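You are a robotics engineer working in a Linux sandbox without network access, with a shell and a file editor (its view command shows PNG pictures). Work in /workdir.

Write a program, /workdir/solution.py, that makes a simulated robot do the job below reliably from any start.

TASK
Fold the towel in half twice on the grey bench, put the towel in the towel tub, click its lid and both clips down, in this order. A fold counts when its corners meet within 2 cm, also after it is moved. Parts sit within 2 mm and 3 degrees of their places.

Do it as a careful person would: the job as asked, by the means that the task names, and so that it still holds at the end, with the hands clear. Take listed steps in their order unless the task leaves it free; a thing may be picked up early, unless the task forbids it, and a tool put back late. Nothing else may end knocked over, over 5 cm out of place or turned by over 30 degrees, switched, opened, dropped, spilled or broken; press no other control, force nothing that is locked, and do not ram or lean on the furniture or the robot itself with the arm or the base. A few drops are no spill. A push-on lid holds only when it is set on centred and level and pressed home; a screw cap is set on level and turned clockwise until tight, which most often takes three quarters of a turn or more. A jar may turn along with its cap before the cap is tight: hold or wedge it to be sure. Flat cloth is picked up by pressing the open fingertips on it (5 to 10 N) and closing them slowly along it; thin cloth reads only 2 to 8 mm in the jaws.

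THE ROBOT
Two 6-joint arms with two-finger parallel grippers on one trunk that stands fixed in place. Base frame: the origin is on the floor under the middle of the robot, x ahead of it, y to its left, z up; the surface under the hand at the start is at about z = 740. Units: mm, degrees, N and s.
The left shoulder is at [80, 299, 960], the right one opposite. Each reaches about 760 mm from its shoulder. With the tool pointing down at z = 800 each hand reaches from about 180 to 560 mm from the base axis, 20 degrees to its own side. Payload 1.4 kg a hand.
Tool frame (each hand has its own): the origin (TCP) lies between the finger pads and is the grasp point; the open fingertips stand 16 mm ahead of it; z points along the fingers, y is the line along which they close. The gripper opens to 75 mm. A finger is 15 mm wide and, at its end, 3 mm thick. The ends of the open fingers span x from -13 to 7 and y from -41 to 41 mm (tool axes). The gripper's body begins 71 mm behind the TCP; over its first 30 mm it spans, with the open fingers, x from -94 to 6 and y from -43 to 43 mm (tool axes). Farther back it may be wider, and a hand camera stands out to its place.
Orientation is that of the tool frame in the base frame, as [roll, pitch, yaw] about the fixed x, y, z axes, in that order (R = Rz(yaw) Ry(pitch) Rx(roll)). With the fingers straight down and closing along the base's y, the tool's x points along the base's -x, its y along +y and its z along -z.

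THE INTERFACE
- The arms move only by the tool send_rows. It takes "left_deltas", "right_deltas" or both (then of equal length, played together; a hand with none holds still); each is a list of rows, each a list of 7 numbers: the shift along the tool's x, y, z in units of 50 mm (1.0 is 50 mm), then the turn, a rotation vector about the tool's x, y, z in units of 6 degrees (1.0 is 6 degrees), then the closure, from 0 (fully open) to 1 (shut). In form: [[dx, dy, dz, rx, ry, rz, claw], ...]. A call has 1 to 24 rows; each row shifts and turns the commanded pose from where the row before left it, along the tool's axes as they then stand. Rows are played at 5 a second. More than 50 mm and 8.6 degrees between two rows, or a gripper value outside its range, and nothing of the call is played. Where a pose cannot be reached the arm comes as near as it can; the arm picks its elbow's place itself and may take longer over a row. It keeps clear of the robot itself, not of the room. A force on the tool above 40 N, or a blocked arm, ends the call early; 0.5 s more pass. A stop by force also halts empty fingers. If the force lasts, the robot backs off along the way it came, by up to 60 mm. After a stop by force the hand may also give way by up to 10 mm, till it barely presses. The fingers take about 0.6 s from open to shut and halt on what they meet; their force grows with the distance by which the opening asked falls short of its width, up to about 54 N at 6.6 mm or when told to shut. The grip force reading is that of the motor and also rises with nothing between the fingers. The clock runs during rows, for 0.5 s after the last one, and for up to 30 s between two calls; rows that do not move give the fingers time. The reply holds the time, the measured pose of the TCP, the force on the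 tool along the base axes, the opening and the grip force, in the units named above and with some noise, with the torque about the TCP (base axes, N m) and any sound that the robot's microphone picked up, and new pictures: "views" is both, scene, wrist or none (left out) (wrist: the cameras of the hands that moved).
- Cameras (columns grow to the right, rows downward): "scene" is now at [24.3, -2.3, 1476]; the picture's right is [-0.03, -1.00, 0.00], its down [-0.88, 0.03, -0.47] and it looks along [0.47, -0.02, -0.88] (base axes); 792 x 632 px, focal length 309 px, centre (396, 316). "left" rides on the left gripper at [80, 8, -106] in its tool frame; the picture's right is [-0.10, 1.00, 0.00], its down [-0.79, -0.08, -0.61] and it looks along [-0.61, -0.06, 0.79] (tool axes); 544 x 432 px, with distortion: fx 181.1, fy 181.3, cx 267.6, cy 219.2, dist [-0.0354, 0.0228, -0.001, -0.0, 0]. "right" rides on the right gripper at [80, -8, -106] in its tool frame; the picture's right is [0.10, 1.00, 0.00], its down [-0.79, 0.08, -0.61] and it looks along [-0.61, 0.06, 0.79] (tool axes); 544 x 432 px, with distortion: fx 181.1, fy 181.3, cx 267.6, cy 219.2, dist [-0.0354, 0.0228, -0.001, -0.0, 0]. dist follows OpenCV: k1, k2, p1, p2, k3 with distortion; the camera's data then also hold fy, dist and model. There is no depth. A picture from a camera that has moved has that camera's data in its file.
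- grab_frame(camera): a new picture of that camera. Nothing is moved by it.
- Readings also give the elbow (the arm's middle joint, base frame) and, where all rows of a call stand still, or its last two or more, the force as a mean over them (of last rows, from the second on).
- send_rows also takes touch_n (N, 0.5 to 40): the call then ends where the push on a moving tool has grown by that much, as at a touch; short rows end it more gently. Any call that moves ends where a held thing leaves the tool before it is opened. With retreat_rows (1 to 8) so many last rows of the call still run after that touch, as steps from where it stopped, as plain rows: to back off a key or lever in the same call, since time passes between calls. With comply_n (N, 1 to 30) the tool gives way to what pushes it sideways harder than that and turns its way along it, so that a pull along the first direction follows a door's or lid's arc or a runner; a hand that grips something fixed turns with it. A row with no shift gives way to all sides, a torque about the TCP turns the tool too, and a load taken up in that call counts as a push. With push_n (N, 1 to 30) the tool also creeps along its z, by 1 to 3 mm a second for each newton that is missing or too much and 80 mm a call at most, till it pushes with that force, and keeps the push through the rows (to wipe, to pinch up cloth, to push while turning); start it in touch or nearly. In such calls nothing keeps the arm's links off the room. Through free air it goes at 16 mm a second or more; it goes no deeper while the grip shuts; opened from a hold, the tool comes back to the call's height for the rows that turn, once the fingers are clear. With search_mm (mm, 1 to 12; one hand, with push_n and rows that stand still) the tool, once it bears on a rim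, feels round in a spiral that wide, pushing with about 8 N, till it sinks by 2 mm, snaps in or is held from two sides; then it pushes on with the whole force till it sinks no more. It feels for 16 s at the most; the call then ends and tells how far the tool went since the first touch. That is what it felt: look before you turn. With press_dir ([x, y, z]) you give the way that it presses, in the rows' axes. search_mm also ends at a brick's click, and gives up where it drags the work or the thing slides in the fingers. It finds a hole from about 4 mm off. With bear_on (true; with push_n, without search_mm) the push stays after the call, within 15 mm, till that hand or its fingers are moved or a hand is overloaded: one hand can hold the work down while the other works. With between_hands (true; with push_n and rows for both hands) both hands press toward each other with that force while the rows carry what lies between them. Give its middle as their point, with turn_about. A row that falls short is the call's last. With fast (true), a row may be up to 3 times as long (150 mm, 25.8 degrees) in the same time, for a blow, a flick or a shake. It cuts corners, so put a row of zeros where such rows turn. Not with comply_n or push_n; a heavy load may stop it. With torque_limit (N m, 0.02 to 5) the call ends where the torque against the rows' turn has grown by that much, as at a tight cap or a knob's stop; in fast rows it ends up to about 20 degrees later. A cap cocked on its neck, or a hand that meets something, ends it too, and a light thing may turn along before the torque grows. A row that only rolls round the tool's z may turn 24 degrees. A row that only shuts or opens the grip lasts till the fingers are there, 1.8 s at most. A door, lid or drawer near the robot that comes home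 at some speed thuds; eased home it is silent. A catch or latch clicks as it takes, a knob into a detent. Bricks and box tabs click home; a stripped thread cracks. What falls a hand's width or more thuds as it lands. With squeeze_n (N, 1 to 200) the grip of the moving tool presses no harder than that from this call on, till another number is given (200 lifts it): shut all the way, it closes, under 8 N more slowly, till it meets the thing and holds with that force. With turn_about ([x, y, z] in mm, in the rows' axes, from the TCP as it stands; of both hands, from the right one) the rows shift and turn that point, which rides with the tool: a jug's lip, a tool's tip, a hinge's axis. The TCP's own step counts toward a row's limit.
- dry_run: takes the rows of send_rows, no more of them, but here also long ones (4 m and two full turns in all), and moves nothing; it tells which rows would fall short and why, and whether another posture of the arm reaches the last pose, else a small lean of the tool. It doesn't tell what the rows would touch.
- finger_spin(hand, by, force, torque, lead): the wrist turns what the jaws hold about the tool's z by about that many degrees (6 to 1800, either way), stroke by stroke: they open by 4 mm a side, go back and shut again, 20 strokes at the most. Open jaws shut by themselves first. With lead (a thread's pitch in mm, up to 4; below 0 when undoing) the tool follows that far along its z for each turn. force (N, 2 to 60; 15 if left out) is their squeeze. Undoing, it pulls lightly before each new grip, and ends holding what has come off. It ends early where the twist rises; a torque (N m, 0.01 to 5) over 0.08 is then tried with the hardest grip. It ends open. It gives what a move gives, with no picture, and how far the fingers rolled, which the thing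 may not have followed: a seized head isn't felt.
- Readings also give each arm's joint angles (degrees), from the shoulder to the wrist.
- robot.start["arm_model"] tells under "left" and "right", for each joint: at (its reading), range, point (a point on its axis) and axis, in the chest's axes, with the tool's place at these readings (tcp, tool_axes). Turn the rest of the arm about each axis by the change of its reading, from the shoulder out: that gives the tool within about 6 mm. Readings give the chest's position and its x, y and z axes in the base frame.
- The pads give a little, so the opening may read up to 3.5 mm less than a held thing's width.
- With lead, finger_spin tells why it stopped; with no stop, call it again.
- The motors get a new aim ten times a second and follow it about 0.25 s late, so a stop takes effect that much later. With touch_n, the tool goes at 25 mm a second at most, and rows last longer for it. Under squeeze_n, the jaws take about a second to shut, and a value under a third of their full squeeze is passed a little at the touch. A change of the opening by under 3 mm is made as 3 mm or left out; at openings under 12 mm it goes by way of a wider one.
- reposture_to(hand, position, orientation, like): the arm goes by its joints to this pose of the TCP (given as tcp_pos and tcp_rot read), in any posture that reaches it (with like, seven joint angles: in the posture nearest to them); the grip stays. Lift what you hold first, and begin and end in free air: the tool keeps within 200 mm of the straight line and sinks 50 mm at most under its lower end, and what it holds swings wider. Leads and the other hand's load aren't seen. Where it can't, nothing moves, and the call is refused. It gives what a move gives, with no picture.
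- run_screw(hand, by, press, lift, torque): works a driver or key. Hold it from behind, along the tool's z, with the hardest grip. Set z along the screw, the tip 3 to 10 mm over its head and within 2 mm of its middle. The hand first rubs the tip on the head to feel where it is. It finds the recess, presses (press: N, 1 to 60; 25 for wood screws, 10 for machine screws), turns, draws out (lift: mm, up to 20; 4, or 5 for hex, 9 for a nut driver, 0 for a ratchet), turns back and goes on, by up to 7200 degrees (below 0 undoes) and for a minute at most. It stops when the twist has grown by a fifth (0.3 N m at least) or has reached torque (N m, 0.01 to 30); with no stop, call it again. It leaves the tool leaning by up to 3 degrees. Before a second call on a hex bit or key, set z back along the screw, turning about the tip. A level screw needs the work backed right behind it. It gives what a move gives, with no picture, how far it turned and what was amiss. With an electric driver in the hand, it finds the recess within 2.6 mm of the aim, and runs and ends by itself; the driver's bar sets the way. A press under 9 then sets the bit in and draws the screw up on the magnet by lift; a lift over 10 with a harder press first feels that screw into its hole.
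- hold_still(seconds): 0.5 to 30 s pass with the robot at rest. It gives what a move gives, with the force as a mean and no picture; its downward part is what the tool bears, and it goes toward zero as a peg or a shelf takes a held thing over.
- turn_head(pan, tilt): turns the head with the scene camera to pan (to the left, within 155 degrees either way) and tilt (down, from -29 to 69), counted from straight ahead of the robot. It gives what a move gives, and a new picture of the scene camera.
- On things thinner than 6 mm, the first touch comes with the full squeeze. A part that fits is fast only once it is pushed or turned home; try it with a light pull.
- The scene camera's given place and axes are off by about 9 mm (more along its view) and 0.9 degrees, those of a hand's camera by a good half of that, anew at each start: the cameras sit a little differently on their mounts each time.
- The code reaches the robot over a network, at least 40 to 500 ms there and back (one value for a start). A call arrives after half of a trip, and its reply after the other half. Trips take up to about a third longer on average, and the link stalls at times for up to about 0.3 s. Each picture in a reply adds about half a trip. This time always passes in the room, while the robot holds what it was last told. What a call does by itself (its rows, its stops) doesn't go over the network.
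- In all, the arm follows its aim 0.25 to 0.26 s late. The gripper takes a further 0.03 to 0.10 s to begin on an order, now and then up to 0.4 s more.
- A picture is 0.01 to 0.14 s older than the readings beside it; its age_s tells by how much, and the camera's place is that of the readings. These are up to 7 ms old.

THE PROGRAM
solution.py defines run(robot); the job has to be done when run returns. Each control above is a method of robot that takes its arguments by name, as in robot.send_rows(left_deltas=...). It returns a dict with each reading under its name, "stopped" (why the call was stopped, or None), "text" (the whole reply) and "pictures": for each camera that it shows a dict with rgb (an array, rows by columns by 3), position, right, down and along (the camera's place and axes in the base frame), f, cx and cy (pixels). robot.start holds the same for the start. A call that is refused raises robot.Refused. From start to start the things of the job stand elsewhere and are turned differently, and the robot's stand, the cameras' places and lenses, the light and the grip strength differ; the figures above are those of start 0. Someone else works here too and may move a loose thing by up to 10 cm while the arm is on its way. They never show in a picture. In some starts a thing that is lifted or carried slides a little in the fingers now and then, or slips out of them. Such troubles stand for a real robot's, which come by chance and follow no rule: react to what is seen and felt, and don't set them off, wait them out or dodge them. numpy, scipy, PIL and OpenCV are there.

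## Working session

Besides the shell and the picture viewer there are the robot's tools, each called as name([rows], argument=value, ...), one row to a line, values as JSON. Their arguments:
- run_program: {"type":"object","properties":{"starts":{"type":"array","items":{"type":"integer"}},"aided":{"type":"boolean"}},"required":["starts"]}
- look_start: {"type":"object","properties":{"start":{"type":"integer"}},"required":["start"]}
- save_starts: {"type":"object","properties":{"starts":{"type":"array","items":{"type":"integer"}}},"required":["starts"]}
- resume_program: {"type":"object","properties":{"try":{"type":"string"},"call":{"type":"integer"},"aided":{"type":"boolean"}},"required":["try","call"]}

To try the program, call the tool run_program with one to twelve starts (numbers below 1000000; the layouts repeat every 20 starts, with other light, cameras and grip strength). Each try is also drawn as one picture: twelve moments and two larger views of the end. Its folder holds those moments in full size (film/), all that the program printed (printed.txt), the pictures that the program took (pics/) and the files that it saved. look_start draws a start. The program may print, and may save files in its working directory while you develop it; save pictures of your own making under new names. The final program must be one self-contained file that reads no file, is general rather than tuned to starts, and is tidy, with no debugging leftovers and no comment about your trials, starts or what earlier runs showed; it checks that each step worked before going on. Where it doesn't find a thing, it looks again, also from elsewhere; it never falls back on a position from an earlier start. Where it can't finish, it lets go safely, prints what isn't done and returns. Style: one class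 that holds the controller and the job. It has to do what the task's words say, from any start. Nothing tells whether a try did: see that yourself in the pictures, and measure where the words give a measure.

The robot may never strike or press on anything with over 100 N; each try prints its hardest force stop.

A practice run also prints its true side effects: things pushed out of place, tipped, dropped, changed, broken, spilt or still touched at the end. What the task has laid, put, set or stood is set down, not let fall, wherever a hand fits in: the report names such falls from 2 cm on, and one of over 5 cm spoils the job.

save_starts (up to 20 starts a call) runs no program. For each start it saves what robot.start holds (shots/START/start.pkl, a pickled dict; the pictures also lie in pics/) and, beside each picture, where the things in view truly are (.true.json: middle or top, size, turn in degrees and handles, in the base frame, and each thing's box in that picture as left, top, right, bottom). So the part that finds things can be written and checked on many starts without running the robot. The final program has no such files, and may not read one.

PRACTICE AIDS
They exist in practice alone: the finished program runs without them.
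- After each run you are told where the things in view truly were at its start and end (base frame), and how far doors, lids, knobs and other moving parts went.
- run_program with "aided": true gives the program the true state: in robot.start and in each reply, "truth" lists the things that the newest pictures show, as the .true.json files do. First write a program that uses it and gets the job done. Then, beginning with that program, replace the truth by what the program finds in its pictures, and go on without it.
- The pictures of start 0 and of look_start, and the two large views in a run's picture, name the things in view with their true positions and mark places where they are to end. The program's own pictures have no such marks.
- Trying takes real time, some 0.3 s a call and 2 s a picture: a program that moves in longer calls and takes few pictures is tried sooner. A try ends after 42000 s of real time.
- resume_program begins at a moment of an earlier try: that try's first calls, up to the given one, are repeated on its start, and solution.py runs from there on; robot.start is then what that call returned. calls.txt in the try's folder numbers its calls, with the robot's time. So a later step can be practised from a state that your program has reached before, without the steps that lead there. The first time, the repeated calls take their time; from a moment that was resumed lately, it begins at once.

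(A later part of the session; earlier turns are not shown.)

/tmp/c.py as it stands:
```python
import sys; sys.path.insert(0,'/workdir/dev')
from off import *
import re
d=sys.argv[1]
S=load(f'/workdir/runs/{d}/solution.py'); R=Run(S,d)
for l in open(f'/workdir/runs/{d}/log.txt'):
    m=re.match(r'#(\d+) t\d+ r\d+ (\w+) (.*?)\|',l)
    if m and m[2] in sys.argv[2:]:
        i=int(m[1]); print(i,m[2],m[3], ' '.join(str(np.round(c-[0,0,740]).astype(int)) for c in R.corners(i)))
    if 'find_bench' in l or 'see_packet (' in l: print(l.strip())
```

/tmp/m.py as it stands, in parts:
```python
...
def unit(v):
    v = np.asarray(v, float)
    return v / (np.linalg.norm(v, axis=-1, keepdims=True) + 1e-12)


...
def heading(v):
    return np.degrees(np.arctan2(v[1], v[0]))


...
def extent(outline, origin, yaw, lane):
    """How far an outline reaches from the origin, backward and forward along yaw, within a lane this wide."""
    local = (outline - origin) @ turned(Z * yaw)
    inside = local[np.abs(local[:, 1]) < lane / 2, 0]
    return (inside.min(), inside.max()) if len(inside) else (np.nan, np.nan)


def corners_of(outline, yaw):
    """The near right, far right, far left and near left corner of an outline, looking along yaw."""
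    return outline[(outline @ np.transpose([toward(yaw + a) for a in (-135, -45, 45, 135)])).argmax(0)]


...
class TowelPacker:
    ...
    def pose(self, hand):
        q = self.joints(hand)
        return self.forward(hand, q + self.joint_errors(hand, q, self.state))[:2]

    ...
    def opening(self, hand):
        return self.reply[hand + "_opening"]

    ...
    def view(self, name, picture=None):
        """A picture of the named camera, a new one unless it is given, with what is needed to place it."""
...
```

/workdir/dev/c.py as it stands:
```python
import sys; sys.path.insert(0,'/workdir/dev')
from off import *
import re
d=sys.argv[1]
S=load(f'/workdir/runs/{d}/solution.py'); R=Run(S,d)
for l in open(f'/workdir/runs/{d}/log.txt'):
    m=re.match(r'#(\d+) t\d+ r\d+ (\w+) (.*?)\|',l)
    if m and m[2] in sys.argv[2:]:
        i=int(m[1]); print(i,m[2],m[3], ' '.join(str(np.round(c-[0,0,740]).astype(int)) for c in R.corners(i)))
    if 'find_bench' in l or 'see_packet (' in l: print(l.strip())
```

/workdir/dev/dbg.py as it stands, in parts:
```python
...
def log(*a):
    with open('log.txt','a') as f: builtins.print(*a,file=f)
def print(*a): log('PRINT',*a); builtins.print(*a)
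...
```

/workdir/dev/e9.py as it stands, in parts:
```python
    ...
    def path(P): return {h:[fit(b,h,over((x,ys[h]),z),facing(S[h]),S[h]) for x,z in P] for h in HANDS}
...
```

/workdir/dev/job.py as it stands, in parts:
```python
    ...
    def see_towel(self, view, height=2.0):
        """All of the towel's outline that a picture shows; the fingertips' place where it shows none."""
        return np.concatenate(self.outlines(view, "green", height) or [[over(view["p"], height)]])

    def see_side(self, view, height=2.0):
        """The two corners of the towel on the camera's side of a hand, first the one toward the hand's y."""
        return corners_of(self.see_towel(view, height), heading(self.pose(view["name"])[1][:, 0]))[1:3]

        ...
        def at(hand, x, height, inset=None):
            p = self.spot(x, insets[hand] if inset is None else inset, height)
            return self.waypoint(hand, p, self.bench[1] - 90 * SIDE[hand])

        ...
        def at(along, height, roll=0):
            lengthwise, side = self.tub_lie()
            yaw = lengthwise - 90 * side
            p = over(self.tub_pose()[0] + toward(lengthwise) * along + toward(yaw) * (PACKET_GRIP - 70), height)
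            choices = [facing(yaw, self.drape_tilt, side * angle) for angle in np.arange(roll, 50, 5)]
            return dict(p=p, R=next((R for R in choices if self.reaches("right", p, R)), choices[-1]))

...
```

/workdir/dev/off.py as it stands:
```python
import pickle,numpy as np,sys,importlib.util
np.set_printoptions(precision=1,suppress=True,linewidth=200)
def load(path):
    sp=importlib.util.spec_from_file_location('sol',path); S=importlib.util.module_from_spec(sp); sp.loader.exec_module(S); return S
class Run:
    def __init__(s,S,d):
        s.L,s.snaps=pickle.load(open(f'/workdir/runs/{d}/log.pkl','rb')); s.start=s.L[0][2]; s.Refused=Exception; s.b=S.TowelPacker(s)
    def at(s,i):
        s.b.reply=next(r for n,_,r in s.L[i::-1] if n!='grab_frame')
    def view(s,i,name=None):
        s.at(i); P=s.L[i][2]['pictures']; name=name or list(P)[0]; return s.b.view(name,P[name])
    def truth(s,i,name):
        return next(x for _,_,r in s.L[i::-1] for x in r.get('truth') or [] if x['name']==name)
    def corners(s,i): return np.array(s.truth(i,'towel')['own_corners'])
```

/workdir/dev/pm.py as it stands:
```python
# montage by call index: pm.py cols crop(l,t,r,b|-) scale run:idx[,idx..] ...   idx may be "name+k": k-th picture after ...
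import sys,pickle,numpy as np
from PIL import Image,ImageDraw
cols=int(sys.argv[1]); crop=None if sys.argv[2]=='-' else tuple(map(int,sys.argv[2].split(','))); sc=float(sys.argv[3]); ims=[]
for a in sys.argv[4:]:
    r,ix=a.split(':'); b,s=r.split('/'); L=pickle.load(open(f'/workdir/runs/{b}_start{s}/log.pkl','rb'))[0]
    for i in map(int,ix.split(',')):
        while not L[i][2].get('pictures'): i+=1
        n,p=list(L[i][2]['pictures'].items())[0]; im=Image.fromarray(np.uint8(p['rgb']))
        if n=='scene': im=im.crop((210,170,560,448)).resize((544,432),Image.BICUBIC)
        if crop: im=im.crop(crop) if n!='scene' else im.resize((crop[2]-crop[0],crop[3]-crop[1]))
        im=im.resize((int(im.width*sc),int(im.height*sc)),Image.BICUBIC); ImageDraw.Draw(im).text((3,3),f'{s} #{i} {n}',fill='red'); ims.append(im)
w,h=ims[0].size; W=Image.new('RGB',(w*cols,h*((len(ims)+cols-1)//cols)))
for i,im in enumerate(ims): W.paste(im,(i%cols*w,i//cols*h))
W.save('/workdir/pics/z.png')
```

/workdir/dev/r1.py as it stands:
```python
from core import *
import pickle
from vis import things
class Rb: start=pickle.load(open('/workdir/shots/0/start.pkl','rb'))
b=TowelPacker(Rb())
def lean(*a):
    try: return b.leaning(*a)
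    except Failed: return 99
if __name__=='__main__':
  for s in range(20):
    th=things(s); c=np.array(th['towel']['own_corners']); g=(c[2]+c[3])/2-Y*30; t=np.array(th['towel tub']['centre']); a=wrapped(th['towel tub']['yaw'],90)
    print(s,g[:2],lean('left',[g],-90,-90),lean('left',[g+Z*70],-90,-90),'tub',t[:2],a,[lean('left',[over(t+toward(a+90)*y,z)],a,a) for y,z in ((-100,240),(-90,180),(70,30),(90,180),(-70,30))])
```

```bash
cd /workdir/dev && for s in 21 35 37 39; do echo == $s; python3 c.py 019_start$s first_fold pinch second_fold see_packet slide_packet | sed 's/  */ /g; s/\[ /[/g' | cut -c1-170 | awk 'NR==1||NR>4' | grep -v "second_fold l"; done; echo == 32;  python3 c.py 019_start32 drag_towel hover press first_fold pinch | sed 's/  */ /g; s/\[ /[/g' | cut -c1-170 | head -14; grep -E "halves|towel_end|see_side|>>" ../runs/019_start32/log.txt | head -20
```

```text
== 21
find_bench_end ((391 -302 740) 0.25)
21 first_fold l(494 11.9 52) e8 o29.8 r(495 -259 53) e8 o29.8 [326 -301 2] [333 -299 1] [334 59 1] [330 55 2]
28 pinch r(399 33 5.0) e7 o4.2 [323 -293 2] [330 -291 1] [346 64 1] [340 62 5]
30 second_fold r(396 -166 108) e4 o4.0 [323 -293 2] [330 -291 1] [340 -136 106] [335 -136 110]
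32 second_fold r(397 -259 9.5) e2 o4.0 [325 -290 2] [331 -289 1] [338 -234 16] [332 -238 23]
33 second_fold r(395 -314 66) e6 o36.1 [323 -320 -19] [330 -319 -19] [331 -328 3] [328 -326 -13]
34 see_packet r(417 -197 110) e3 o75.0 [323 -320 -19] [330 -319 -19] [331 -328 3] [328 -327 -13]
see_packet ((328 481) (-28.6 148))(153 177)
36 slide_packet r(398 -261 20.9) e3 o75.0 [323 -320 -19] [330 -319 -19] [331 -328 3] [328 -327 -13]
37 slide_packet r(395 -253 25.8) e6 o75.0 [323 -317 -23] [330 -316 -24] [330 -324 5] [328 -324 -18]
38 see_packet r(422 -243 109) e2 o75.0 [323 -317 -23] [330 -316 -24] [330 -324 5] [328 -324 -18]
see_packet ((328 478) (-26.1 148))(150 174)
40 slide_packet r(397 -263 20.8) e1 o75.0 [323 -317 -23] [330 -316 -24] [330 -324 5] [328 -324 -18]
41 slide_packet r(394 -254 26.5) e5 o75.0 [324 -317 -23] [330 -316 -24] [327 -319 6] [328 -324 -17]
42 see_packet r(422 -243 109) e2 o75.0 [324 -316 -23] [330 -315 -24] [327 -319 6] [328 -324 -17]
see_packet ((327 478) (-26.0 150))(151 176)
44 slide_packet r(396 -261 21.4) e2 o75.0 [324 -316 -23] [330 -315 -24] [327 -319 6] [328 -324 -17]
45 slide_packet r(394 -253 25.6) e5 o75.0 [323 -317 -22] [330 -316 -24] [325 -315 8] [328 -326 -13]
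46 see_packet r(421 -241 109) e2 o75.0 [323 -316 -23] [330 -316 -24] [325 -315 8] [328 -326 -13]
see_packet ((327 478) (-24.9 151))(151 176)
== 35
find_bench_end ((521 -360 740) -1.5)
24 first_fold l(542 -41 50) e11 o29.9 r(535 -316 53) e8 o29.9 [365 -349 6] [367 -343 2] [382 13 1] [379 9 2]
31 pinch r(451 -19.9 4.1) e8 o4.8 [363 -337 7] [365 -332 2] [397 19 1] [390 16 5]
33 second_fold r(438 -215 105) e7 o4.4 [363 -337 7] [365 -332 2] [381 -177 110] [377 -178 116]
35 second_fold r(440 -303 13.4) e4 o4.4 [363 -337 6] [365 -332 2] [380 -274 16] [378 -276 25]
36 second_fold r(432 -360 64) e8 o35.4 [357 -375 -15] [360 -370 -15] [366 -376 2] [364 -378 -9]
37 see_packet r(461 -243 108) e4 o75.1 [357 -375 -14] [360 -370 -14] [366 -376 2] [364 -378 -8]
see_packet ((363 519) (-29.1 146))(156 175)
39 slide_packet r(435 -319 20.5) e3 o75.1 [357 -375 -14] [360 -370 -14] [366 -376 2] [364 -378 -8]
40 slide_packet r(433 -308 23.7) e8 o75.1 [357 -375 -13] [360 -370 -14] [365 -373 0] [364 -377 -8]
41 see_packet r(460 -302 109) e3 o75.1 [357 -375 -13] [360 -370 -14] [365 -373 0] [364 -377 -8]
see_packet ((362 517) (-27.4 146))(155 173)
43 slide_packet r(435 -320 19.2) e2 o75.1 [357 -375 -13] [360 -370 -14] [365 -373 0] [364 -377 -8]
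44 slide_packet r(433 -310 23.7) e7 o75.1 [358 -374 -15] [360 -369 -15] [364 -373 1] [364 -378 -7]
45 see_packet r(460 -299 106) e4 o75.1 [358 -375 -14] [360 -370 -15] [364 -373 1] [364 -378 -7]
see_packet ((362 517) (-27.4 145))(155 173)
47 slide_packet r(434 -320 18.1) e4 o75.1 [358 -375 -14] [360 -370 -15] [364 -373 1] [364 -378 -7]
48 slide_packet r(432 -310 24.3) e7 o75.1 [358 -375 -14] [360 -370 -15] [363 -372 1] [364 -378 -7]
49 see_packet r(459 -299 108) e4 o75.1 [358 -375 -14] [360 -370 -15] [363 -372 1] [364 -378 -7]
see_packet ((362 517) (-27.1 146))(155 173)
== 37
find_bench_end ((401 -403 740) -0.75)
20 first_fold l(500 -91 58) e3 o29.8 r(496 -363 55) e6 o29.8 [344 -404 6] [349 -398 1] [345 -44 1] [338 -47 1]
27 pinch r(406 -68 2.5) e6 o4.0 [341 -383 6] [347 -381 1] [363 -38 1] [356 -33 1]
29 second_fold r(404 -260 108) e3 o3.6 [342 -383 6] [349 -381 1] [346 -244 106] [347 -233 116]
31 second_fold r(406 -345 14.1) e4 o3.6 [342 -383 5] [349 -381 1] [355 -330 9] [344 -345 19]
32 second_fold r(403 -409 66) e4 o36.4 [341 -389 5] [347 -387 1] [358 -396 14] [348 -412 2]
33 see_packet r(426 -295 113) e3 o75.0 [341 -389 5] [347 -387 1] [358 -396 14] [348 -412 2]
see_packet ((334 487) (-13.9 179))(154 193)
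35 slide_packet r(409 -333 23.3) e4 o75.0 [341 -389 5] [347 -387 1] [358 -396 14] [348 -412 2]
36 slide_packet r(404 -354 26.5) e4 o75.0 [339 -413 3] [345 -411 -1] [355 -420 13] [346 -435 -7]
37 see_packet r(432 -323 109) e2 o75.0 [339 -413 3] [345 -411 -1] [355 -420 13] [346 -435 -7]
see_packet ((331 486) (-34 154))(154 188)
39 slide_packet r(404 -359 23.6) e3 o75.0 [339 -413 3] [345 -411 -1] [355 -420 13] [346 -435 -7]
40 slide_packet r(402 -353 26.9) e4 o75.0 [339 -408 5] [345 -406 1] [355 -415 14] [346 -431 1]
41 see_packet r(427 -345 111) e3 o75.0 [339 -408 5] [345 -406 1] [355 -415 14] [346 -431 1]
see_packet ((331 485) (-32 160))(154 192)
== 39
find_bench_end ((373 -405 740) -0.50)
20 first_fold l(500 -89 56) e4 o29.8 r(498 -364 57) e3 o29.9 [339 -401 5] [342 -400 1] [335 -41 1] [328 -46 2]
27 pinch r(402 -68 4.1) e6 o4.3 [335 -377 4] [341 -383 1] [351 -35 3] [352 -30 13]
29 second_fold r(400 -251 103) e2 o4.1 [335 -377 4] [341 -383 1] [338 -237 111] [336 -239 118]
31 second_fold r(400 -338 12.8) e4 o4.1 [335 -377 4] [341 -383 1] [342 -329 21] [342 -339 25]
32 second_fold r(399 -403 68) e4 o36.1 [334 -381 4] [340 -388 1] [343 -367 6] [348 -384 5]
33 see_packet r(422 -288 115) e5 o75.0 [334 -381 4] [340 -388 1] [343 -367 6] [348 -384 5]
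see_packet ((328 483) (11.5 198))(154 186)
35 slide_packet r(401 -316 23.3) e2 o75.0 [334 -381 4] [340 -388 1] [343 -367 6] [348 -384 5]
36 slide_packet r(399 -359 28.5) e3 o75.0 [335 -425 -1] [341 -425 -18] [338 -410 11] [341 -428 2]
37 see_packet r(425 -301 111) e2 o75.0 [335 -425 -1] [341 -425 -18] [338 -410 11] [341 -428 2]
see_packet ((327 482) (-31 153))(155 184)
39 slide_packet r(399 -362 22.4) e2 o75.0 [335 -425 -1] [341 -425 -18] [338 -410 11] [341 -428 2]
40 slide_packet r(396 -357 28.0) e4 o75.0 [335 -422 2] [341 -427 -7] [338 -406 11] [340 -424 5]
41 see_packet r(423 -343 111) e3 o75.0 [335 -422 2] [341 -427 -7] [338 -406 11] [340 -424 5]
see_packet ((325 481) (-27.5 158))(155 185)
== 32
3 hover l(366 23.0 54) e3 o39.0 r(339 -244 52) e1 o39.0 [204 -270 3] [483 -292 1] [522 57 1] [228 82 1]
find_bench_end ((336 -308 740) -1.8)
6 drag_towel l(336 112 111) e1 o39.0 r(464 -196 71) e1 o75.0 [204 -270 3] [483 -292 1] [522 57 1] [228 82 1]
7 drag_towel r(496 -199 27.9) e3 o75.0 [228 -285 3] [524 -293 1] [533 65 1] [238 69 1]
8 drag_towel r(338 -252 71) e3 o75.0 [228 -285 3] [524 -293 1] [533 65 1] [238 69 1]
9 hover l(376 22.4 54) e3 o39.0 r(360 -253 52) e2 o40.2 [228 -285 3] [524 -293 1] [533 65 1] [238 69 1]
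12 press l(385 18.3 1.6) e3 o39.0 r(370 -259 1.6) e2 o40.2 [228 -285 3] [524 -293 1] [533 65 1] [238 69 1]
15 press r(367 -259 1.2) e1 o40.2 [228 -285 3] [524 -293 1] [533 65 1] [238 69 1]
17 pinch l(385 19.3 1.1) e3 o2.1 r(369 -259 1.3) e2 o2.1 [246 -286 4] [511 -288 1] [511 71 1] [256 70 1]
20 first_fold l(305 14.1 155) e1 o2.1 r(298 -266 154) e2 o2.1 [314 -290 13] [326 -286 13] [355 67 63] [224 19 51]
21 first_fold l(476 8.1 12.4) e5 o2.1 r(469 -271 11.0) e3 o2.1 [348 -297 4] [351 -280 1] [418 72 1] [350 58 1]
22 first_fold l(506 7.3 59) e2 o30.0 r(498 -272 56) e4 o30.0 [346 -294 4] [350 -278 1] [427 72 1] [359 64 1]
28 press r(433 42 2.1) e2 o56.1 [346 -294 4] [350 -277 1] [427 72 1] [359 64 1]
30 pinch r(431 35 1.7) e8 o2.7 [343 -281 4] [347 -265 1] [425 45 1] [361 75 12]
    see_side (left 290)
    see_side (right 280)
    see_side (left 291)
    see_side (right 296)
    see_side (left 292)
    halves (left (148 143) 39)
    see_side (right 296)
    halves (right (150 145) 40)
    see_side (right 296)
    halves (right (148 148) 40)
    see_side (left 252)
    halves (left (129 123) 2.1)
    see_side (right 266)
    halves (right (134 132) 2.1)
    towel_end (left ((437 68 741) 154))
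    towel_end (right ((408 -311 741) 144))
   >> 29 ['stopped in row 16 (right hand): the held thing left the tool']
   >> 97 ['heard: snap']
   >> 112 ['heard: click']
   >> 120 ['heard: click']
```

```bash
cd /workdir/dev && python3 pm.py 3 60,0,484,300 1.2 019/32:13,18,19,23,24,27 019/37:28,30,34 019/39:28,30,34
```

```text
(no output)
```

View /workdir/pics/z.png

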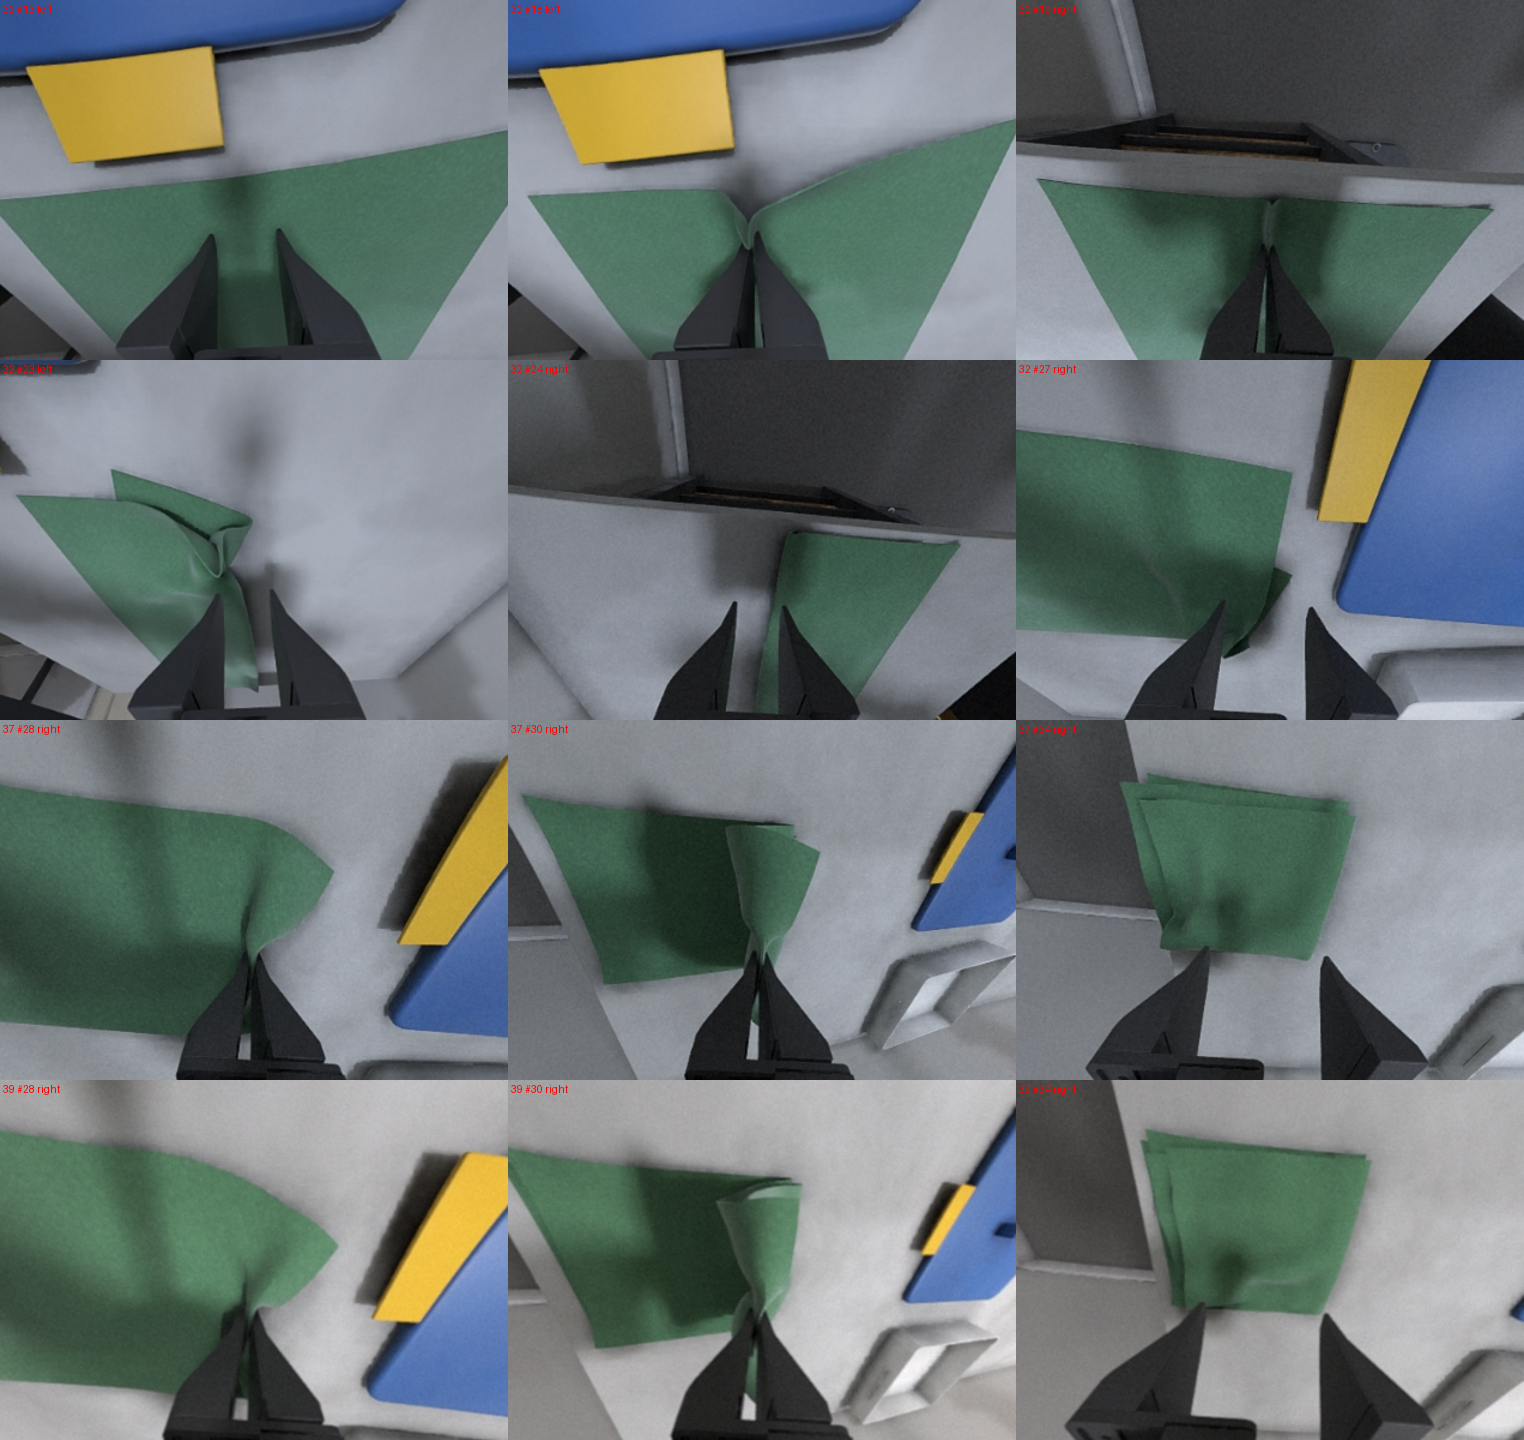

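```bash
cd /workdir/dev && cat > f2.py <<'E'
# second fold table; prints pm args
import sys,re,glob,pickle,numpy as np
np.set_printoptions(precision=0,suppress=True,linewidth=200)
A=[[],[],[]]
for b in sys.argv[1:]:
  for d in sorted(glob.glob(f'/workdir/runs/{b}_start*'),key=lambda d:int(d.split('start')[1])):
    L=pickle.load(open(d+'/log.pkl','rb'))[0]; txt=open(d+'/log.txt').read(); s=d.split('start')[1]
    def C(i): return np.array(next(x for _,_,r in L[i::-1] for x in r.get('truth') or [] if x['name']=='towel')['own_corners']).astype(int)
    def F(n): return [(int(m[0]),np.array(m[1:4],float),float(m[4])) for m in re.findall(r'#(\d+) t\d+ r\d+ %s +r\((\S+) (\S+) (\S+)\) e\d+ o(\S+)'%n,txt)]
    sf=F('second_fold')
    if len(sf)<3: continue
    pr,pi=F('press')[-1],F('pinch')[-1]; a,b_,c=sf[-3:]; c0,c1,c2,c3,c4=[C(x[0]) for x in(pr,pi,a,b_,c)]
    print(b,s,'hem',c0[2:,1]-int(pr[1][1]),'x',int(pr[1][0])-c0[3,0],'moved',(c1-c0)[[0,2,3],1],'o',pi[2],a[2],'mid',c2[2:,1]-int(a[1][1]),'end',c3[2:,1]-int(b_[1][1]),c3[2:,2]-740,'z %.0f'%b_[1][2],'drag',(c4-c3)[0,1],'res',c4[2:,1]-c4[0,1],c4[2:,0]-c4[0,0])
    for k,x in enumerate((pi,a,c)): A[k].append(f'{b}/{s}:{x[0]}')
for k in range(3): open(f'/tmp/a{k}','w').write(' '.join(A[k]))
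E
python3 f2.py 018 019; python3 pm.py 6 190,50,400,290 1.2 $(cat /tmp/a0)
```

```text
018 22 hem [10  7] x 79 moved [8 5 6] o 4.5 4.2 mid [21 22] end [11 10] [16 24] z 16 drag -22 res [-13 -15] [6 1]
018 23 hem [13 10] x 73 moved [7 4 5] o 4.4 4.1 mid [25 24] end [21 17] [16 25] z 11 drag -32 res [ 1 -2] [8 3]
018 25 hem [23 21] x 75 moved [9 5 6] o 4.1 3.9 mid [34 35] end [29 27] [30 35] z 14 drag -19 res [7 0] [6 3]
018 27 hem [21 17] x 84 moved [8 4 7] o 4.3 4.2 mid [30 32] end [24 22] [15 21] z 16 drag -24 res [2 0] [ 6 -1]
018 28 hem [18 16] x 79 moved [7 5 6] o 4.8 4.8 mid [31 32] end [25 22] [19 24] z 15 drag -14 res [ 4 -3] [9 6]
018 29 hem [10  3] x 74 moved [9 4 8] o 4.4 4.2 mid [20 22] end [17 11] [30 40] z 13 drag -17 res [ 1 -8] [ 2 -3]
018 30 hem [18 16] x 81 moved [7 6 6] o 4.7 4.7 mid [33 33] end [26 23] [16 21] z 13 drag -1 res [ -8 -14] [11  7]
018 33 hem [22 20] x 82 moved [9 6 6] o 4.4 4.2 mid [33 34] end [25 23] [24 31] z 14 drag -18 res [ 5 -3] [11  8]
018 34 hem [20 16] x 77 moved [6 4 6] o 4.5 4.2 mid [29 29] end [23 20] [18 24] z 13 drag -24 res [ 4 -2] [7 2]
018 36 hem [21 18] x 85 moved [7 5 6] o 4.6 4.4 mid [31 31] end [25 22] [20 27] z 13 drag -6 res [-1 -6] [ 4 -1]
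018 39 hem [18 14] x 74 moved [11  9 10] o 4.4 4.2 mid [36 36] end [29 27] [16 26] z 9 drag -39 res [-1 -4] [9 4]
019 20 hem [19 15] x 72 moved [11  6  8] o 4.2 4.2 mid [30 31] end [28 25] [20 29] z 11 drag -40 res [ 4 -2] [5 0]
019 21 hem [21 17] x 70 moved [8 5 7] o 4.2 4.0 mid [30 30] end [25 21] [16 23] z 10 drag -30 res [-8 -6] [8 5]
019 23 hem [12 10] x 74 moved [8 4 6] o 4.8 4.4 mid [24 22] end [20 13] [17 25] z 11 drag -33 res [ 2 -2] [3 2]
019 24 hem [21 18] x 83 moved [10  5  7] o 4.3 4.0 mid [32 34] end [31 27] [18 26] z 12 drag -19 res [ 4 -2] [6 0]
019 26 hem [18 13] x 76 moved [8 5 7] o 5.1 4.8 mid [33 33] end [21 17] [ 8 15] z 18 drag -34 res [ 0 -1] [4 1]
019 30 hem [19 15] x 78 moved [11  7  8] o 3.9 3.9 mid [34 35] end [22 19] [10 13] z 13 drag -19 res [-12 -14] [16  9]
019 31 hem [14 14] x 77 moved [7 6 5] o 4.5 4.5 mid [28 27] end [22 16] [16 22] z 12 drag -40 res [8 0] [3 2]
019 32 hem [13 36] x 72 moved [ 11 -11   3] o 3.6 3.3 mid [ 16 -32] end [ 18 -21] [11  5] z 7 drag -47 res [34  9] [69 49]
019 35 hem [27 22] x 74 moved [12  6  8] o 4.8 4.4 mid [38 37] end [29 27] [16 25] z 13 drag -38 res [-1 -3] [9 7]
019 37 hem [20 17] x 71 moved [21  6 14] o 4.0 3.6 mid [16 27] end [15  0] [ 9 19] z 14 drag -6 res [ -7 -23] [17  7]
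019 38 hem [14  9] x 75 moved [12  6  9] o 4.1 3.7 mid [29 28] end [22 15] [40 50] z 14 drag -19 res [ 1 -8] [4 0]
019 39 hem [23 18] x 75 moved [24  6 16] o 4.3 4.1 mid [14 12] end [ 9 -1] [21 25] z 13 drag -4 res [14 -3] [ 9 14]
```

View /workdir/pics/z.png

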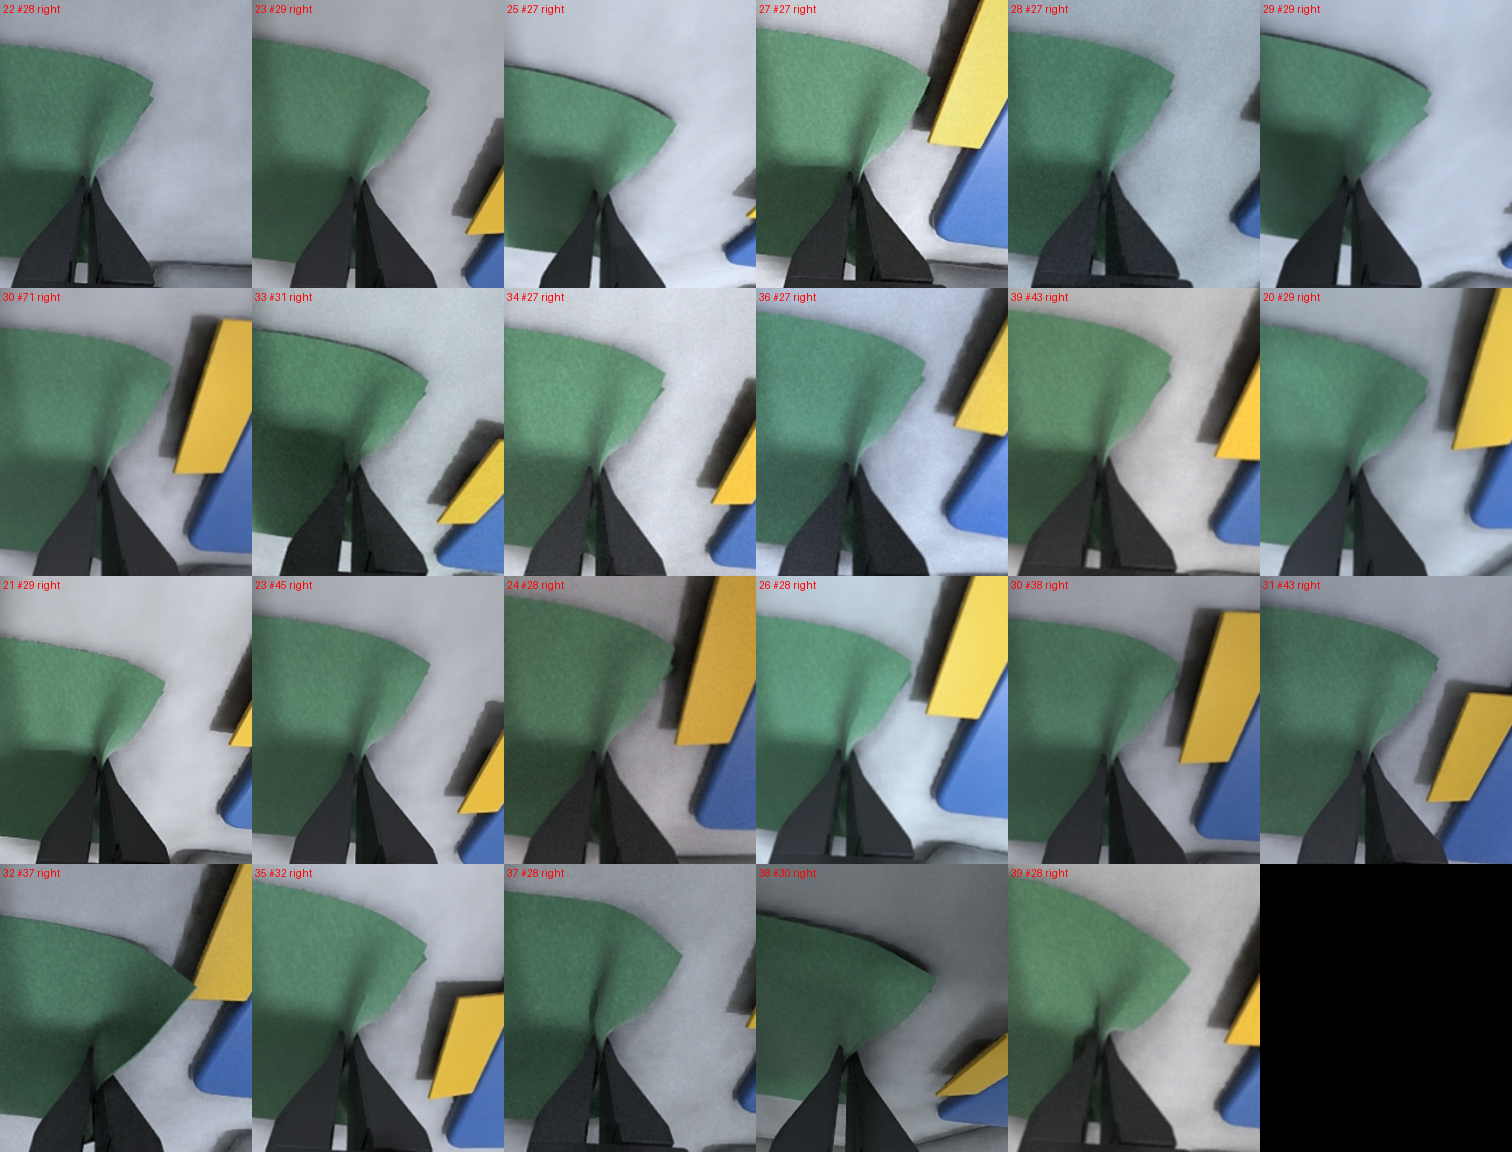

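```bash
cd /workdir/dev && cat > f3.py <<'E'
import sys,re,glob,os; sys.path.insert(0,'/workdir/dev')
from off import *
os.system('cat /workdir/dev/core.py /workdir/dev/job.py > /tmp/m.py'); S=load('/tmp/m.py'); globals().update({k:v for k,v in vars(S).items() if not k.startswith('__')})
for b in sys.argv[1:]:
  for d in sorted(glob.glob(f'/workdir/runs/{b}_start*'),key=lambda d:int(d.split('start')[1])):
    R=Run(S,d.split('/')[-1]); B=R.b; txt=open(d+'/log.txt').read(); s=d.split('start')[1]
    F=lambda n:[int(m) for m in re.findall(r'#(\d+) t\d+ r\d+ %s +r\('%n,txt)]
    if len(F('second_fold'))<3: continue
    h,pr,pi=F('pinch_hem')[-1],F('press')[-1],F('pinch')[-1]
    B.__dict__.update(pickle.loads(R.snaps[pr])); R.at(pr); tip,A=B.pose('right'); aim=B.aim['right']; o=B.opening('right')
    left=aim['R'][:,1]; ahead=np.cross(left,Z); yaw=heading(ahead)
    inner=tip-A[:,1]*o/2; depth=46+(aim['p']-left*27.5-inner)@left
    c0=corners_of(B.see_towel(R.view(h+1)),yaw); c1=corners_of(B.see_towel(R.view(pi+1)),yaw); R.at(pi); t2=B.pose('right')[0]
    print(b,s,'depth %.1f'%depth,'roll %.1f'%np.degrees(A[2,1]),'tilt %.0f'%np.degrees(np.arccos(-A[2,2])),'drift %.1f'%((t2-tip)@left),'moved',(R.corners(pi)-R.corners(pr))[0,1],'true dc3',(R.corners(pi)-R.corners(pr))[3],'seen dc3',(c1-c0)[3,:2],'dc0',(c1-c0)[0,:2],'c3-tip',(c1[3]-t2)[:2])
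E
python3 f3.py 018 019
```

```text
018 22 depth 44.6 roll -0.1 tilt 0 drift -5.8 moved 8.0 true dc3 [9. 6. 0.] seen dc3 [7.2 7.7] dc0 [ 0.2 37.3] c3-tip [-64.7  25.6]
018 23 depth 45.4 roll -0.2 tilt 0 drift -5.8 moved 7.0 true dc3 [10.  5.  0.] seen dc3 [9.  8.5] dc0 [ 3.9 31. ] c3-tip [-59.6  30.1]
018 25 depth 45.1 roll -0.1 tilt 12 drift -7.3 moved 9.0 true dc3 [13.  6.  2.] seen dc3 [12.2  8.2] dc0 [-6.2 30.1] c3-tip [-56.7  33.7]
018 27 depth 46.7 roll -0.4 tilt 1 drift -5.5 moved 8.0 true dc3 [9. 7. 1.] seen dc3 [8.2 8.7] dc0 [ 2.1 35.5] c3-tip [-62.1  32.6]
018 28 depth 45.3 roll -0.0 tilt 0 drift -5.2 moved 7.0 true dc3 [9. 6. 0.] seen dc3 [7.5 7.6] dc0 [ 0.4 37.4] c3-tip [-63.5  28.5]
018 29 depth 45.2 roll -0.2 tilt 15 drift -9.4 moved 9.0 true dc3 [10.  8.  1.] seen dc3 [9.  9.4] dc0 [-20.   43.6] c3-tip [-62.   31.1]
018 30 depth 44.5 roll 0.2 tilt 0 drift -5.5 moved 7.0 true dc3 [8. 6. 0.] seen dc3 [6.2 8. ] dc0 [ 0.4 36.8] c3-tip [-65.2  27.5]
018 33 depth 47.4 roll -0.5 tilt 9 drift -5.5 moved 9.0 true dc3 [11.  6.  2.] seen dc3 [9.5 7.6] dc0 [-12.8  32. ] c3-tip [-58.2  30.4]
018 34 depth 47.3 roll -0.1 tilt 0 drift -4.4 moved 6.0 true dc3 [10.  6.  0.] seen dc3 [6.8 6.7] dc0 [ 1.6 38.9] c3-tip [-64.1  28.9]
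018 36 depth 46.3 roll -0.2 tilt 1 drift -3.7 moved 7.0 true dc3 [9. 6. 0.] seen dc3 [8.2 8.6] dc0 [ 1.3 35.2] c3-tip [-64.8  29. ]
018 39 depth 43.5 roll 0.5 tilt 1 drift -4.1 moved 11.0 true dc3 [ 9. 10.  0.] seen dc3 [ 7.7 11.2] dc0 [ 1.7 34.6] c3-tip [-61.6  29.2]
019 20 depth 43.2 roll 0.5 tilt 6 drift -8.1 moved 11.0 true dc3 [11.  8.  1.] seen dc3 [9.4 8.7] dc0 [ 2. 28.] c3-tip [-58.2  32.8]
019 21 depth 45.2 roll -0.0 tilt 0 drift -4.7 moved 8.0 true dc3 [10.  7.  3.] seen dc3 [9.2 8.4] dc0 [ 3.3 29.7] c3-tip [-55.9  30.1]
019 23 depth 45.4 roll -0.1 tilt 0 drift -4.9 moved 8.0 true dc3 [9. 6. 2.] seen dc3 [9.7 9.7] dc0 [ 1.1 37.3] c3-tip [-60.9  30. ]
019 24 depth 46.1 roll -0.1 tilt 1 drift -4.6 moved 10.0 true dc3 [9. 7. 0.] seen dc3 [8.  8.8] dc0 [ 1.8 40.4] c3-tip [-62.9  31.1]
019 26 depth 43.3 roll -0.1 tilt 0 drift -7.4 moved 8.0 true dc3 [10.  7.  2.] seen dc3 [9.5 9.3] dc0 [ 2.9 27.2] c3-tip [-60.3  30.1]
019 30 depth 43.0 roll 0.5 tilt 0 drift -6.6 moved 11.0 true dc3 [ 9.  8. -1.] seen dc3 [ 7.1 10.1] dc0 [-0.  36.4] c3-tip [-61.3  28.6]
019 31 depth 46.6 roll -0.3 tilt 1 drift -5.2 moved 7.0 true dc3 [10.  5.  1.] seen dc3 [9.1 6.4] dc0 [ 1.4 36.8] c3-tip [-60.9  30.2]
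019 32 depth 47.2 roll -0.0 tilt 9 drift -8.8 moved 11.0 true dc3 [ 6.  3. 31.] seen dc3 [11.9 12.8] dc0 [-3.3 17.3] c3-tip [-51.3  48.9]
019 35 depth 46.2 roll 0.1 tilt 2 drift -5.2 moved 12.0 true dc3 [11.  8.  3.] seen dc3 [6.1 5.2] dc0 [ 1.3 22.3] c3-tip [-54.8  34. ]
019 37 depth 47.6 roll -0.4 tilt 1 drift -4.2 moved 21.0 true dc3 [18. 14.  0.] seen dc3 [15.2 14.5] dc0 [ 0.4 36.3] c3-tip [-56.9  36.5]
019 38 depth 42.8 roll -0.0 tilt 24 drift -8.0 moved 12.0 true dc3 [12.  9.  4.] seen dc3 [15.1 15. ] dc0 [-2.8 34. ] c3-tip [-55.4  34.3]
019 39 depth 47.5 roll -0.2 tilt 0 drift -4.2 moved 24.0 true dc3 [24. 16. 11.] seen dc3 [23.3 21.3] dc0 [-4.5 36.8] c3-tip [-47.5  42. ]
```

```bash
cd /workdir/dev && grep -l HEM_ *.py; grep -n "HEM_[A-Z]* *=" core_013.py core_017.py v*.py; for b in 013 014 015; do d=$(ls -d ../runs/${b}_start* | head -1); echo $b; grep -n "^HEM_" $d/solution.py; tail -n 12 $d/solution.py | grep -A12 "def variant" | cut -c1-220; done; python3 f2.py 014 015 2>&1 | tail -22
```

```text
core.py
core_013.py
core_017.py
core_018.py
core_019.py
job.py
job_013.py
job_017.py
job_018.py
job_019.py
core_013.py:52:HEM_DEPTH = 46.0
core_017.py:52:HEM_DEPTH = 46.0
013
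52:HEM_DEPTH = 46.0
def variant(b):
    global OVERHANG
    Exp.EXTRA={'take_packet':['right'],'lay_packet':['right'],'fold_strip':['right']}
    OVERHANG={1:26,7:26,13:26,18:26,9:38,17:38}.get(which(b),32)
014
015
52:HEM_DEPTH = 46.0
def variant(b):
    global SLIDE_FORCE,PACKET_SQUEEZE,SWEEP,OVERHANG
    Exp.EXTRA={'take_packet':['right'],'lay_packet':['right'],'fold_strip':['right'],'slide_packet':['right']}
    A,B,C=(0,16,30),(8,20,0),(8,22,15)
    SWEEP,SLIDE_FORCE,PACKET_SQUEEZE,OVERHANG={1:(B,4,5,18),3:(C,2,12,18),4:(A,7,5,18),5:(B,7,200,18),6:(C,4,3,22),8:(A,2,12,22),9:(B,2,5,22),10:(C,7,200,22),11:(B,4,12,18),14:(C,4,5,22)}[which(b)]
    def stop(s): raise RuntimeError('enough')
    Exp.put_lid_on=stop; Exp.give_up=lambda s:0ls: cannot access '../runs/014_start*': No such file or directory
grep: /solution.py: No such file or directory
tail: cannot open '/solution.py' for reading: No such file or directory
```

```bash
cd /workdir/dev && ls ../runs | sed 's/_start.*//' | uniq -c | tr '\n' ' '; grep -n -i "depth" a*.py b*.py e*.py d*.py v*.py r1.py exp.py | cut -c1-220 | head -30; sed -n '/def pinch(/,/def /p' job_013.py; sed -n '/def pinch_hem/,/def second/p' job_013.py | head -40; grep -h "pinch_hem (\|pinch (" ../runs/01[35]*/log.txt | cut -c1-100 | head -40
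```

```text
      1 002       1 003       3 004       8 005       4 006       6 008       1 009      12 010       8 011      12 012       8 013      10 015      12 016       4 017      12 018      12 019 e7.py:28:    # op1, inset, rate, op2, force2, again, hands2, grip depth
    def pinch(self, **points):
        """Press the open fingertips on the cloth and close them slowly."""
        self.move(15, **{hand: [dict(p=p + Z * 12), dict(p=p + Z * 5), dict(p=p), dict(force=-Z * PINCH_FORCE)]
                         for hand, p in points.items()})
        widest = max(self.aim[hand]["opening"] for hand in points)
        openings = np.linspace(widest, 0, int(widest / 8 + 1.9))[1:]
        self.move(**{hand: [dict(p=p + Z * 0.6 * (1 - k % 2), opening=opening) for k, opening in enumerate(openings)]
                     for hand, p in points.items()})

    def smooth(self, hand, middle, width, yaw):
```

```bash
cd /workdir/dev && cat > f1.py <<'E'
import sys,re,glob,os; sys.path.insert(0,'/workdir/dev')
from off import *
os.system('cat /workdir/dev/core.py /workdir/dev/job.py > /tmp/m.py'); S=load('/tmp/m.py'); globals().update({k:v for k,v in vars(S).items() if not k.startswith('__')})
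for b in sys.argv[1:]:
  for d in sorted(glob.glob(f'/workdir/runs/{b}_start*'),key=lambda d:int(d.split('start')[1])):
    R=Run(S,d.split('/')[-1]); B=R.b; txt=open(d+'/log.txt').read().split('first_fold')[0]; s=d.split('start')[1]; out=[]; ins={}
    for i,n in re.findall(r'#(\d+) t\d+ r\d+ (press|pinch) ',txt):
        i=int(i); B.__dict__.update(pickle.loads(R.snaps[i])); j=i+1
        while R.L[j][0]=='grab_frame':
            v=R.view(j); h=v['name']; tip,A=B.pose(h); o=B.see_towel(v,tip[2]-741); c=B.see_side(v,tip[2]-741); j+=1
            u=unit(c[0]-c[1]); w=np.cross(u,Z); w*=np.sign(w@A[:,0]); L=np.c_[(o-tip)@w,(o-tip)@u]
            side=L[(np.abs(L[:,1])<25)&(L[:,0]>8)]
            if n=='press': ins[h]='in %.0f roll %.1f tilt %.0f'%(side[side[:,0]>20,0].mean(),np.degrees(A[2,1]),np.degrees(np.arccos(-A[2,2])))
            else:
                lanes=[extent(o,tip+u*k,heading(w),4)[1] for k in range(-20,21,2)]
                out.append('%s %s w %.0f chord %.0f notch %.0f'%(h[0],ins[h],np.linalg.norm(c[0]-c[1]),(c.mean(0)-tip)@w,np.nanmin(lanes)))
    print(b,s,' | '.join(out[:4]))
E
python3 f1.py 018 019 2>&1 | grep -v Warn; grep -h "see_packet (" ../runs/019_start{20,23,24,26,30,38}/log.txt | cut -c15-60 | tr '\n' ' '; grep -h "reach" ../runs/019_start23/log.txt | head -2;  grep -h "drag_towel" ../runs/019_start23/log.txt | cut -c1-170
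```

```text
018 22 l in 36 roll -0.5 tilt 1 w 259 chord 41 notch 32 | r in 35 roll 0.0 tilt 0 w 263 chord 39 notch 33
018 23 l in 33 roll -0.1 tilt 21 w 251 chord 40 notch 30 | r in 37 roll -0.2 tilt 0 w 264 chord 41 notch 34
018 25 l in 36 roll 0.2 tilt 0 w 258 chord 40 notch 32 | r in 37 roll -0.0 tilt 0 w 264 chord 41 notch 34
018 27 l in 37 roll -0.1 tilt 0 w 259 chord 35 notch 34 | r in 37 roll -0.0 tilt 0 w 263 chord 39 notch 34
018 28 l in 37 roll -0.4 tilt 1 w 257 chord 42 notch 35 | r in 38 roll -0.0 tilt 0 w 264 chord 40 notch 37
018 29 l in 32 roll -0.1 tilt 0 w 259 chord 38 notch 29 | r in 36 roll -0.1 tilt 0 w 263 chord 39 notch 33
018 30 l in 39 roll -0.4 tilt 1 w 257 chord 43 notch 36 | r in 38 roll 0.2 tilt 1 w 264 chord 40 notch 36
018 33 l in 36 roll -0.2 tilt 0 w 256 chord 41 notch 32 | r in 38 roll 0.2 tilt 0 w 264 chord 40 notch 36
018 34 l in 37 roll -0.1 tilt 0 w 258 chord 41 notch 34 | r in 37 roll 0.1 tilt 0 w 263 chord 40 notch 35
018 35 l in 40 roll 1.6 tilt 37 w 145 chord 51 notch 43 | r in 36 roll 0.1 tilt 0 w 264 chord 41 notch 34
018 36 l in 35 roll -0.3 tilt 0 w 258 chord 39 notch 33 | r in 37 roll 0.1 tilt 1 w 265 chord 40 notch 35
018 39 l in 36 roll -0.1 tilt 1 w 259 chord 41 notch 31 | r in 33 roll -0.2 tilt 0 w 266 chord 36 notch 30
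019 20 l in 37 roll -0.0 tilt 0 w 263 chord 42 notch 35 | r in 38 roll 0.2 tilt 0 w 264 chord 42 notch 37
019 21 l in 38 roll -0.3 tilt 0 w 261 chord 44 notch 36 | r in 38 roll -0.2 tilt 1 w 265 chord 41 notch 36
019 23 l in 35 roll -0.1 tilt 6 w 256 chord 42 notch 31 | r in 36 roll -0.0 tilt 0 w 263 chord 40 notch 34
019 24 l in 37 roll -0.2 tilt 0 w 257 chord 43 notch 34 | r in 38 roll -0.1 tilt 1 w 264 chord 41 notch 35
019 26 l in 38 roll -0.1 tilt 0 w 258 chord 43 notch 36 | r in 39 roll -0.1 tilt 0 w 262 chord 43 notch 37
019 30 l in 36 roll 0.1 tilt 0 w 288 chord 37 notch 35 | r in 37 roll -0.4 tilt 1 w 261 chord 44 notch 35 | l in 36 roll -1.5 tilt 6 w 257 chord 41 notch 34
019 31 l in 26 roll -1.0 tilt 3 w 256 chord 32 notch 21 | r in 35 roll 0.0 tilt 0 w 263 chord 39 notch 33
019 32 l in 38 roll -0.4 tilt 1 w 252 chord 45 notch 13 | r in 36 roll -0.1 tilt 1 w 266 chord 38 notch 34
019 35 l in 32 roll -0.1 tilt 11 w 253 chord 41 notch 29 | r in 36 roll -0.2 tilt 0 w 269 chord 39 notch 33
019 37 l in 43 roll 0.2 tilt 9 w 256 chord 41 notch 40 | r in 37 roll -0.1 tilt 0 w 263 chord 41 notch 34
019 38 l in 36 roll 0.2 tilt 0 w 256 chord 42 notch 33 | r in 34 roll -0.4 tilt 0 w 263 chord 39 notch 32
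019 39 l in 39 roll -0.5 tilt 1 w 258 chord 44 notch 37 | r in 36 roll 0.0 tilt 0 w 263 chord 41 notch 34
 ((326 486) (-25.7 154))(160 180)  ((324 485) (-25.4 155))(161 180)  ((331 485) (-28.9 153))(154 182)  ((330 485) (-27.0 157))(156 184)  ((330 484) (-14.1 170))(154 184)  ((329 483) (-27.3 156))(155 183)  ((331 485) (-25.3 150))(154 176)  ((330 484) (-23.1 155))(154 178)  ((329 483) (-32 152))(154 184)  ((327 481) (-30 155))(154 185)  ((326 487) (-22.6 165))(161 188)  ((324 484) (-28.7 158))(160 187)    >> 13 ["left hand out of reach: row 7 (row 7: the arm would meet the robot's body; short by 5.0 mm and 1.0 degrees)"]
   >> 14 ["left hand out of reach: row 1 (row 1: the arm would meet the robot's body; short by 16.0 mm and 2.0 degrees)"]
#6 t16 r60 drag_towel  l(437 8.8 108) e4 o40.0 r(351 -229 71) e1 o75.1 | 
#7 t20 r157 drag_towel  r(292 -228 29.4) e2 o75.1 | d 296 295 357 351 x463 c0(259 -390 743) c3(266 -33 741) top 747
#8 t22 r169 drag_towel  r(466 -342 71) e2 o75.1 | 
#12 t30 r211 drag_towel  l(292 -140 67) e5 o75.1 r(392 -433 109) e3 o40.0 | 
#24 t41 r355 drag_towel  l(271 -139 23.7) e8 o75.1 | 
#25 t42 r359 drag_towel  l(415 -70 68) e3 o75.1 | 
```

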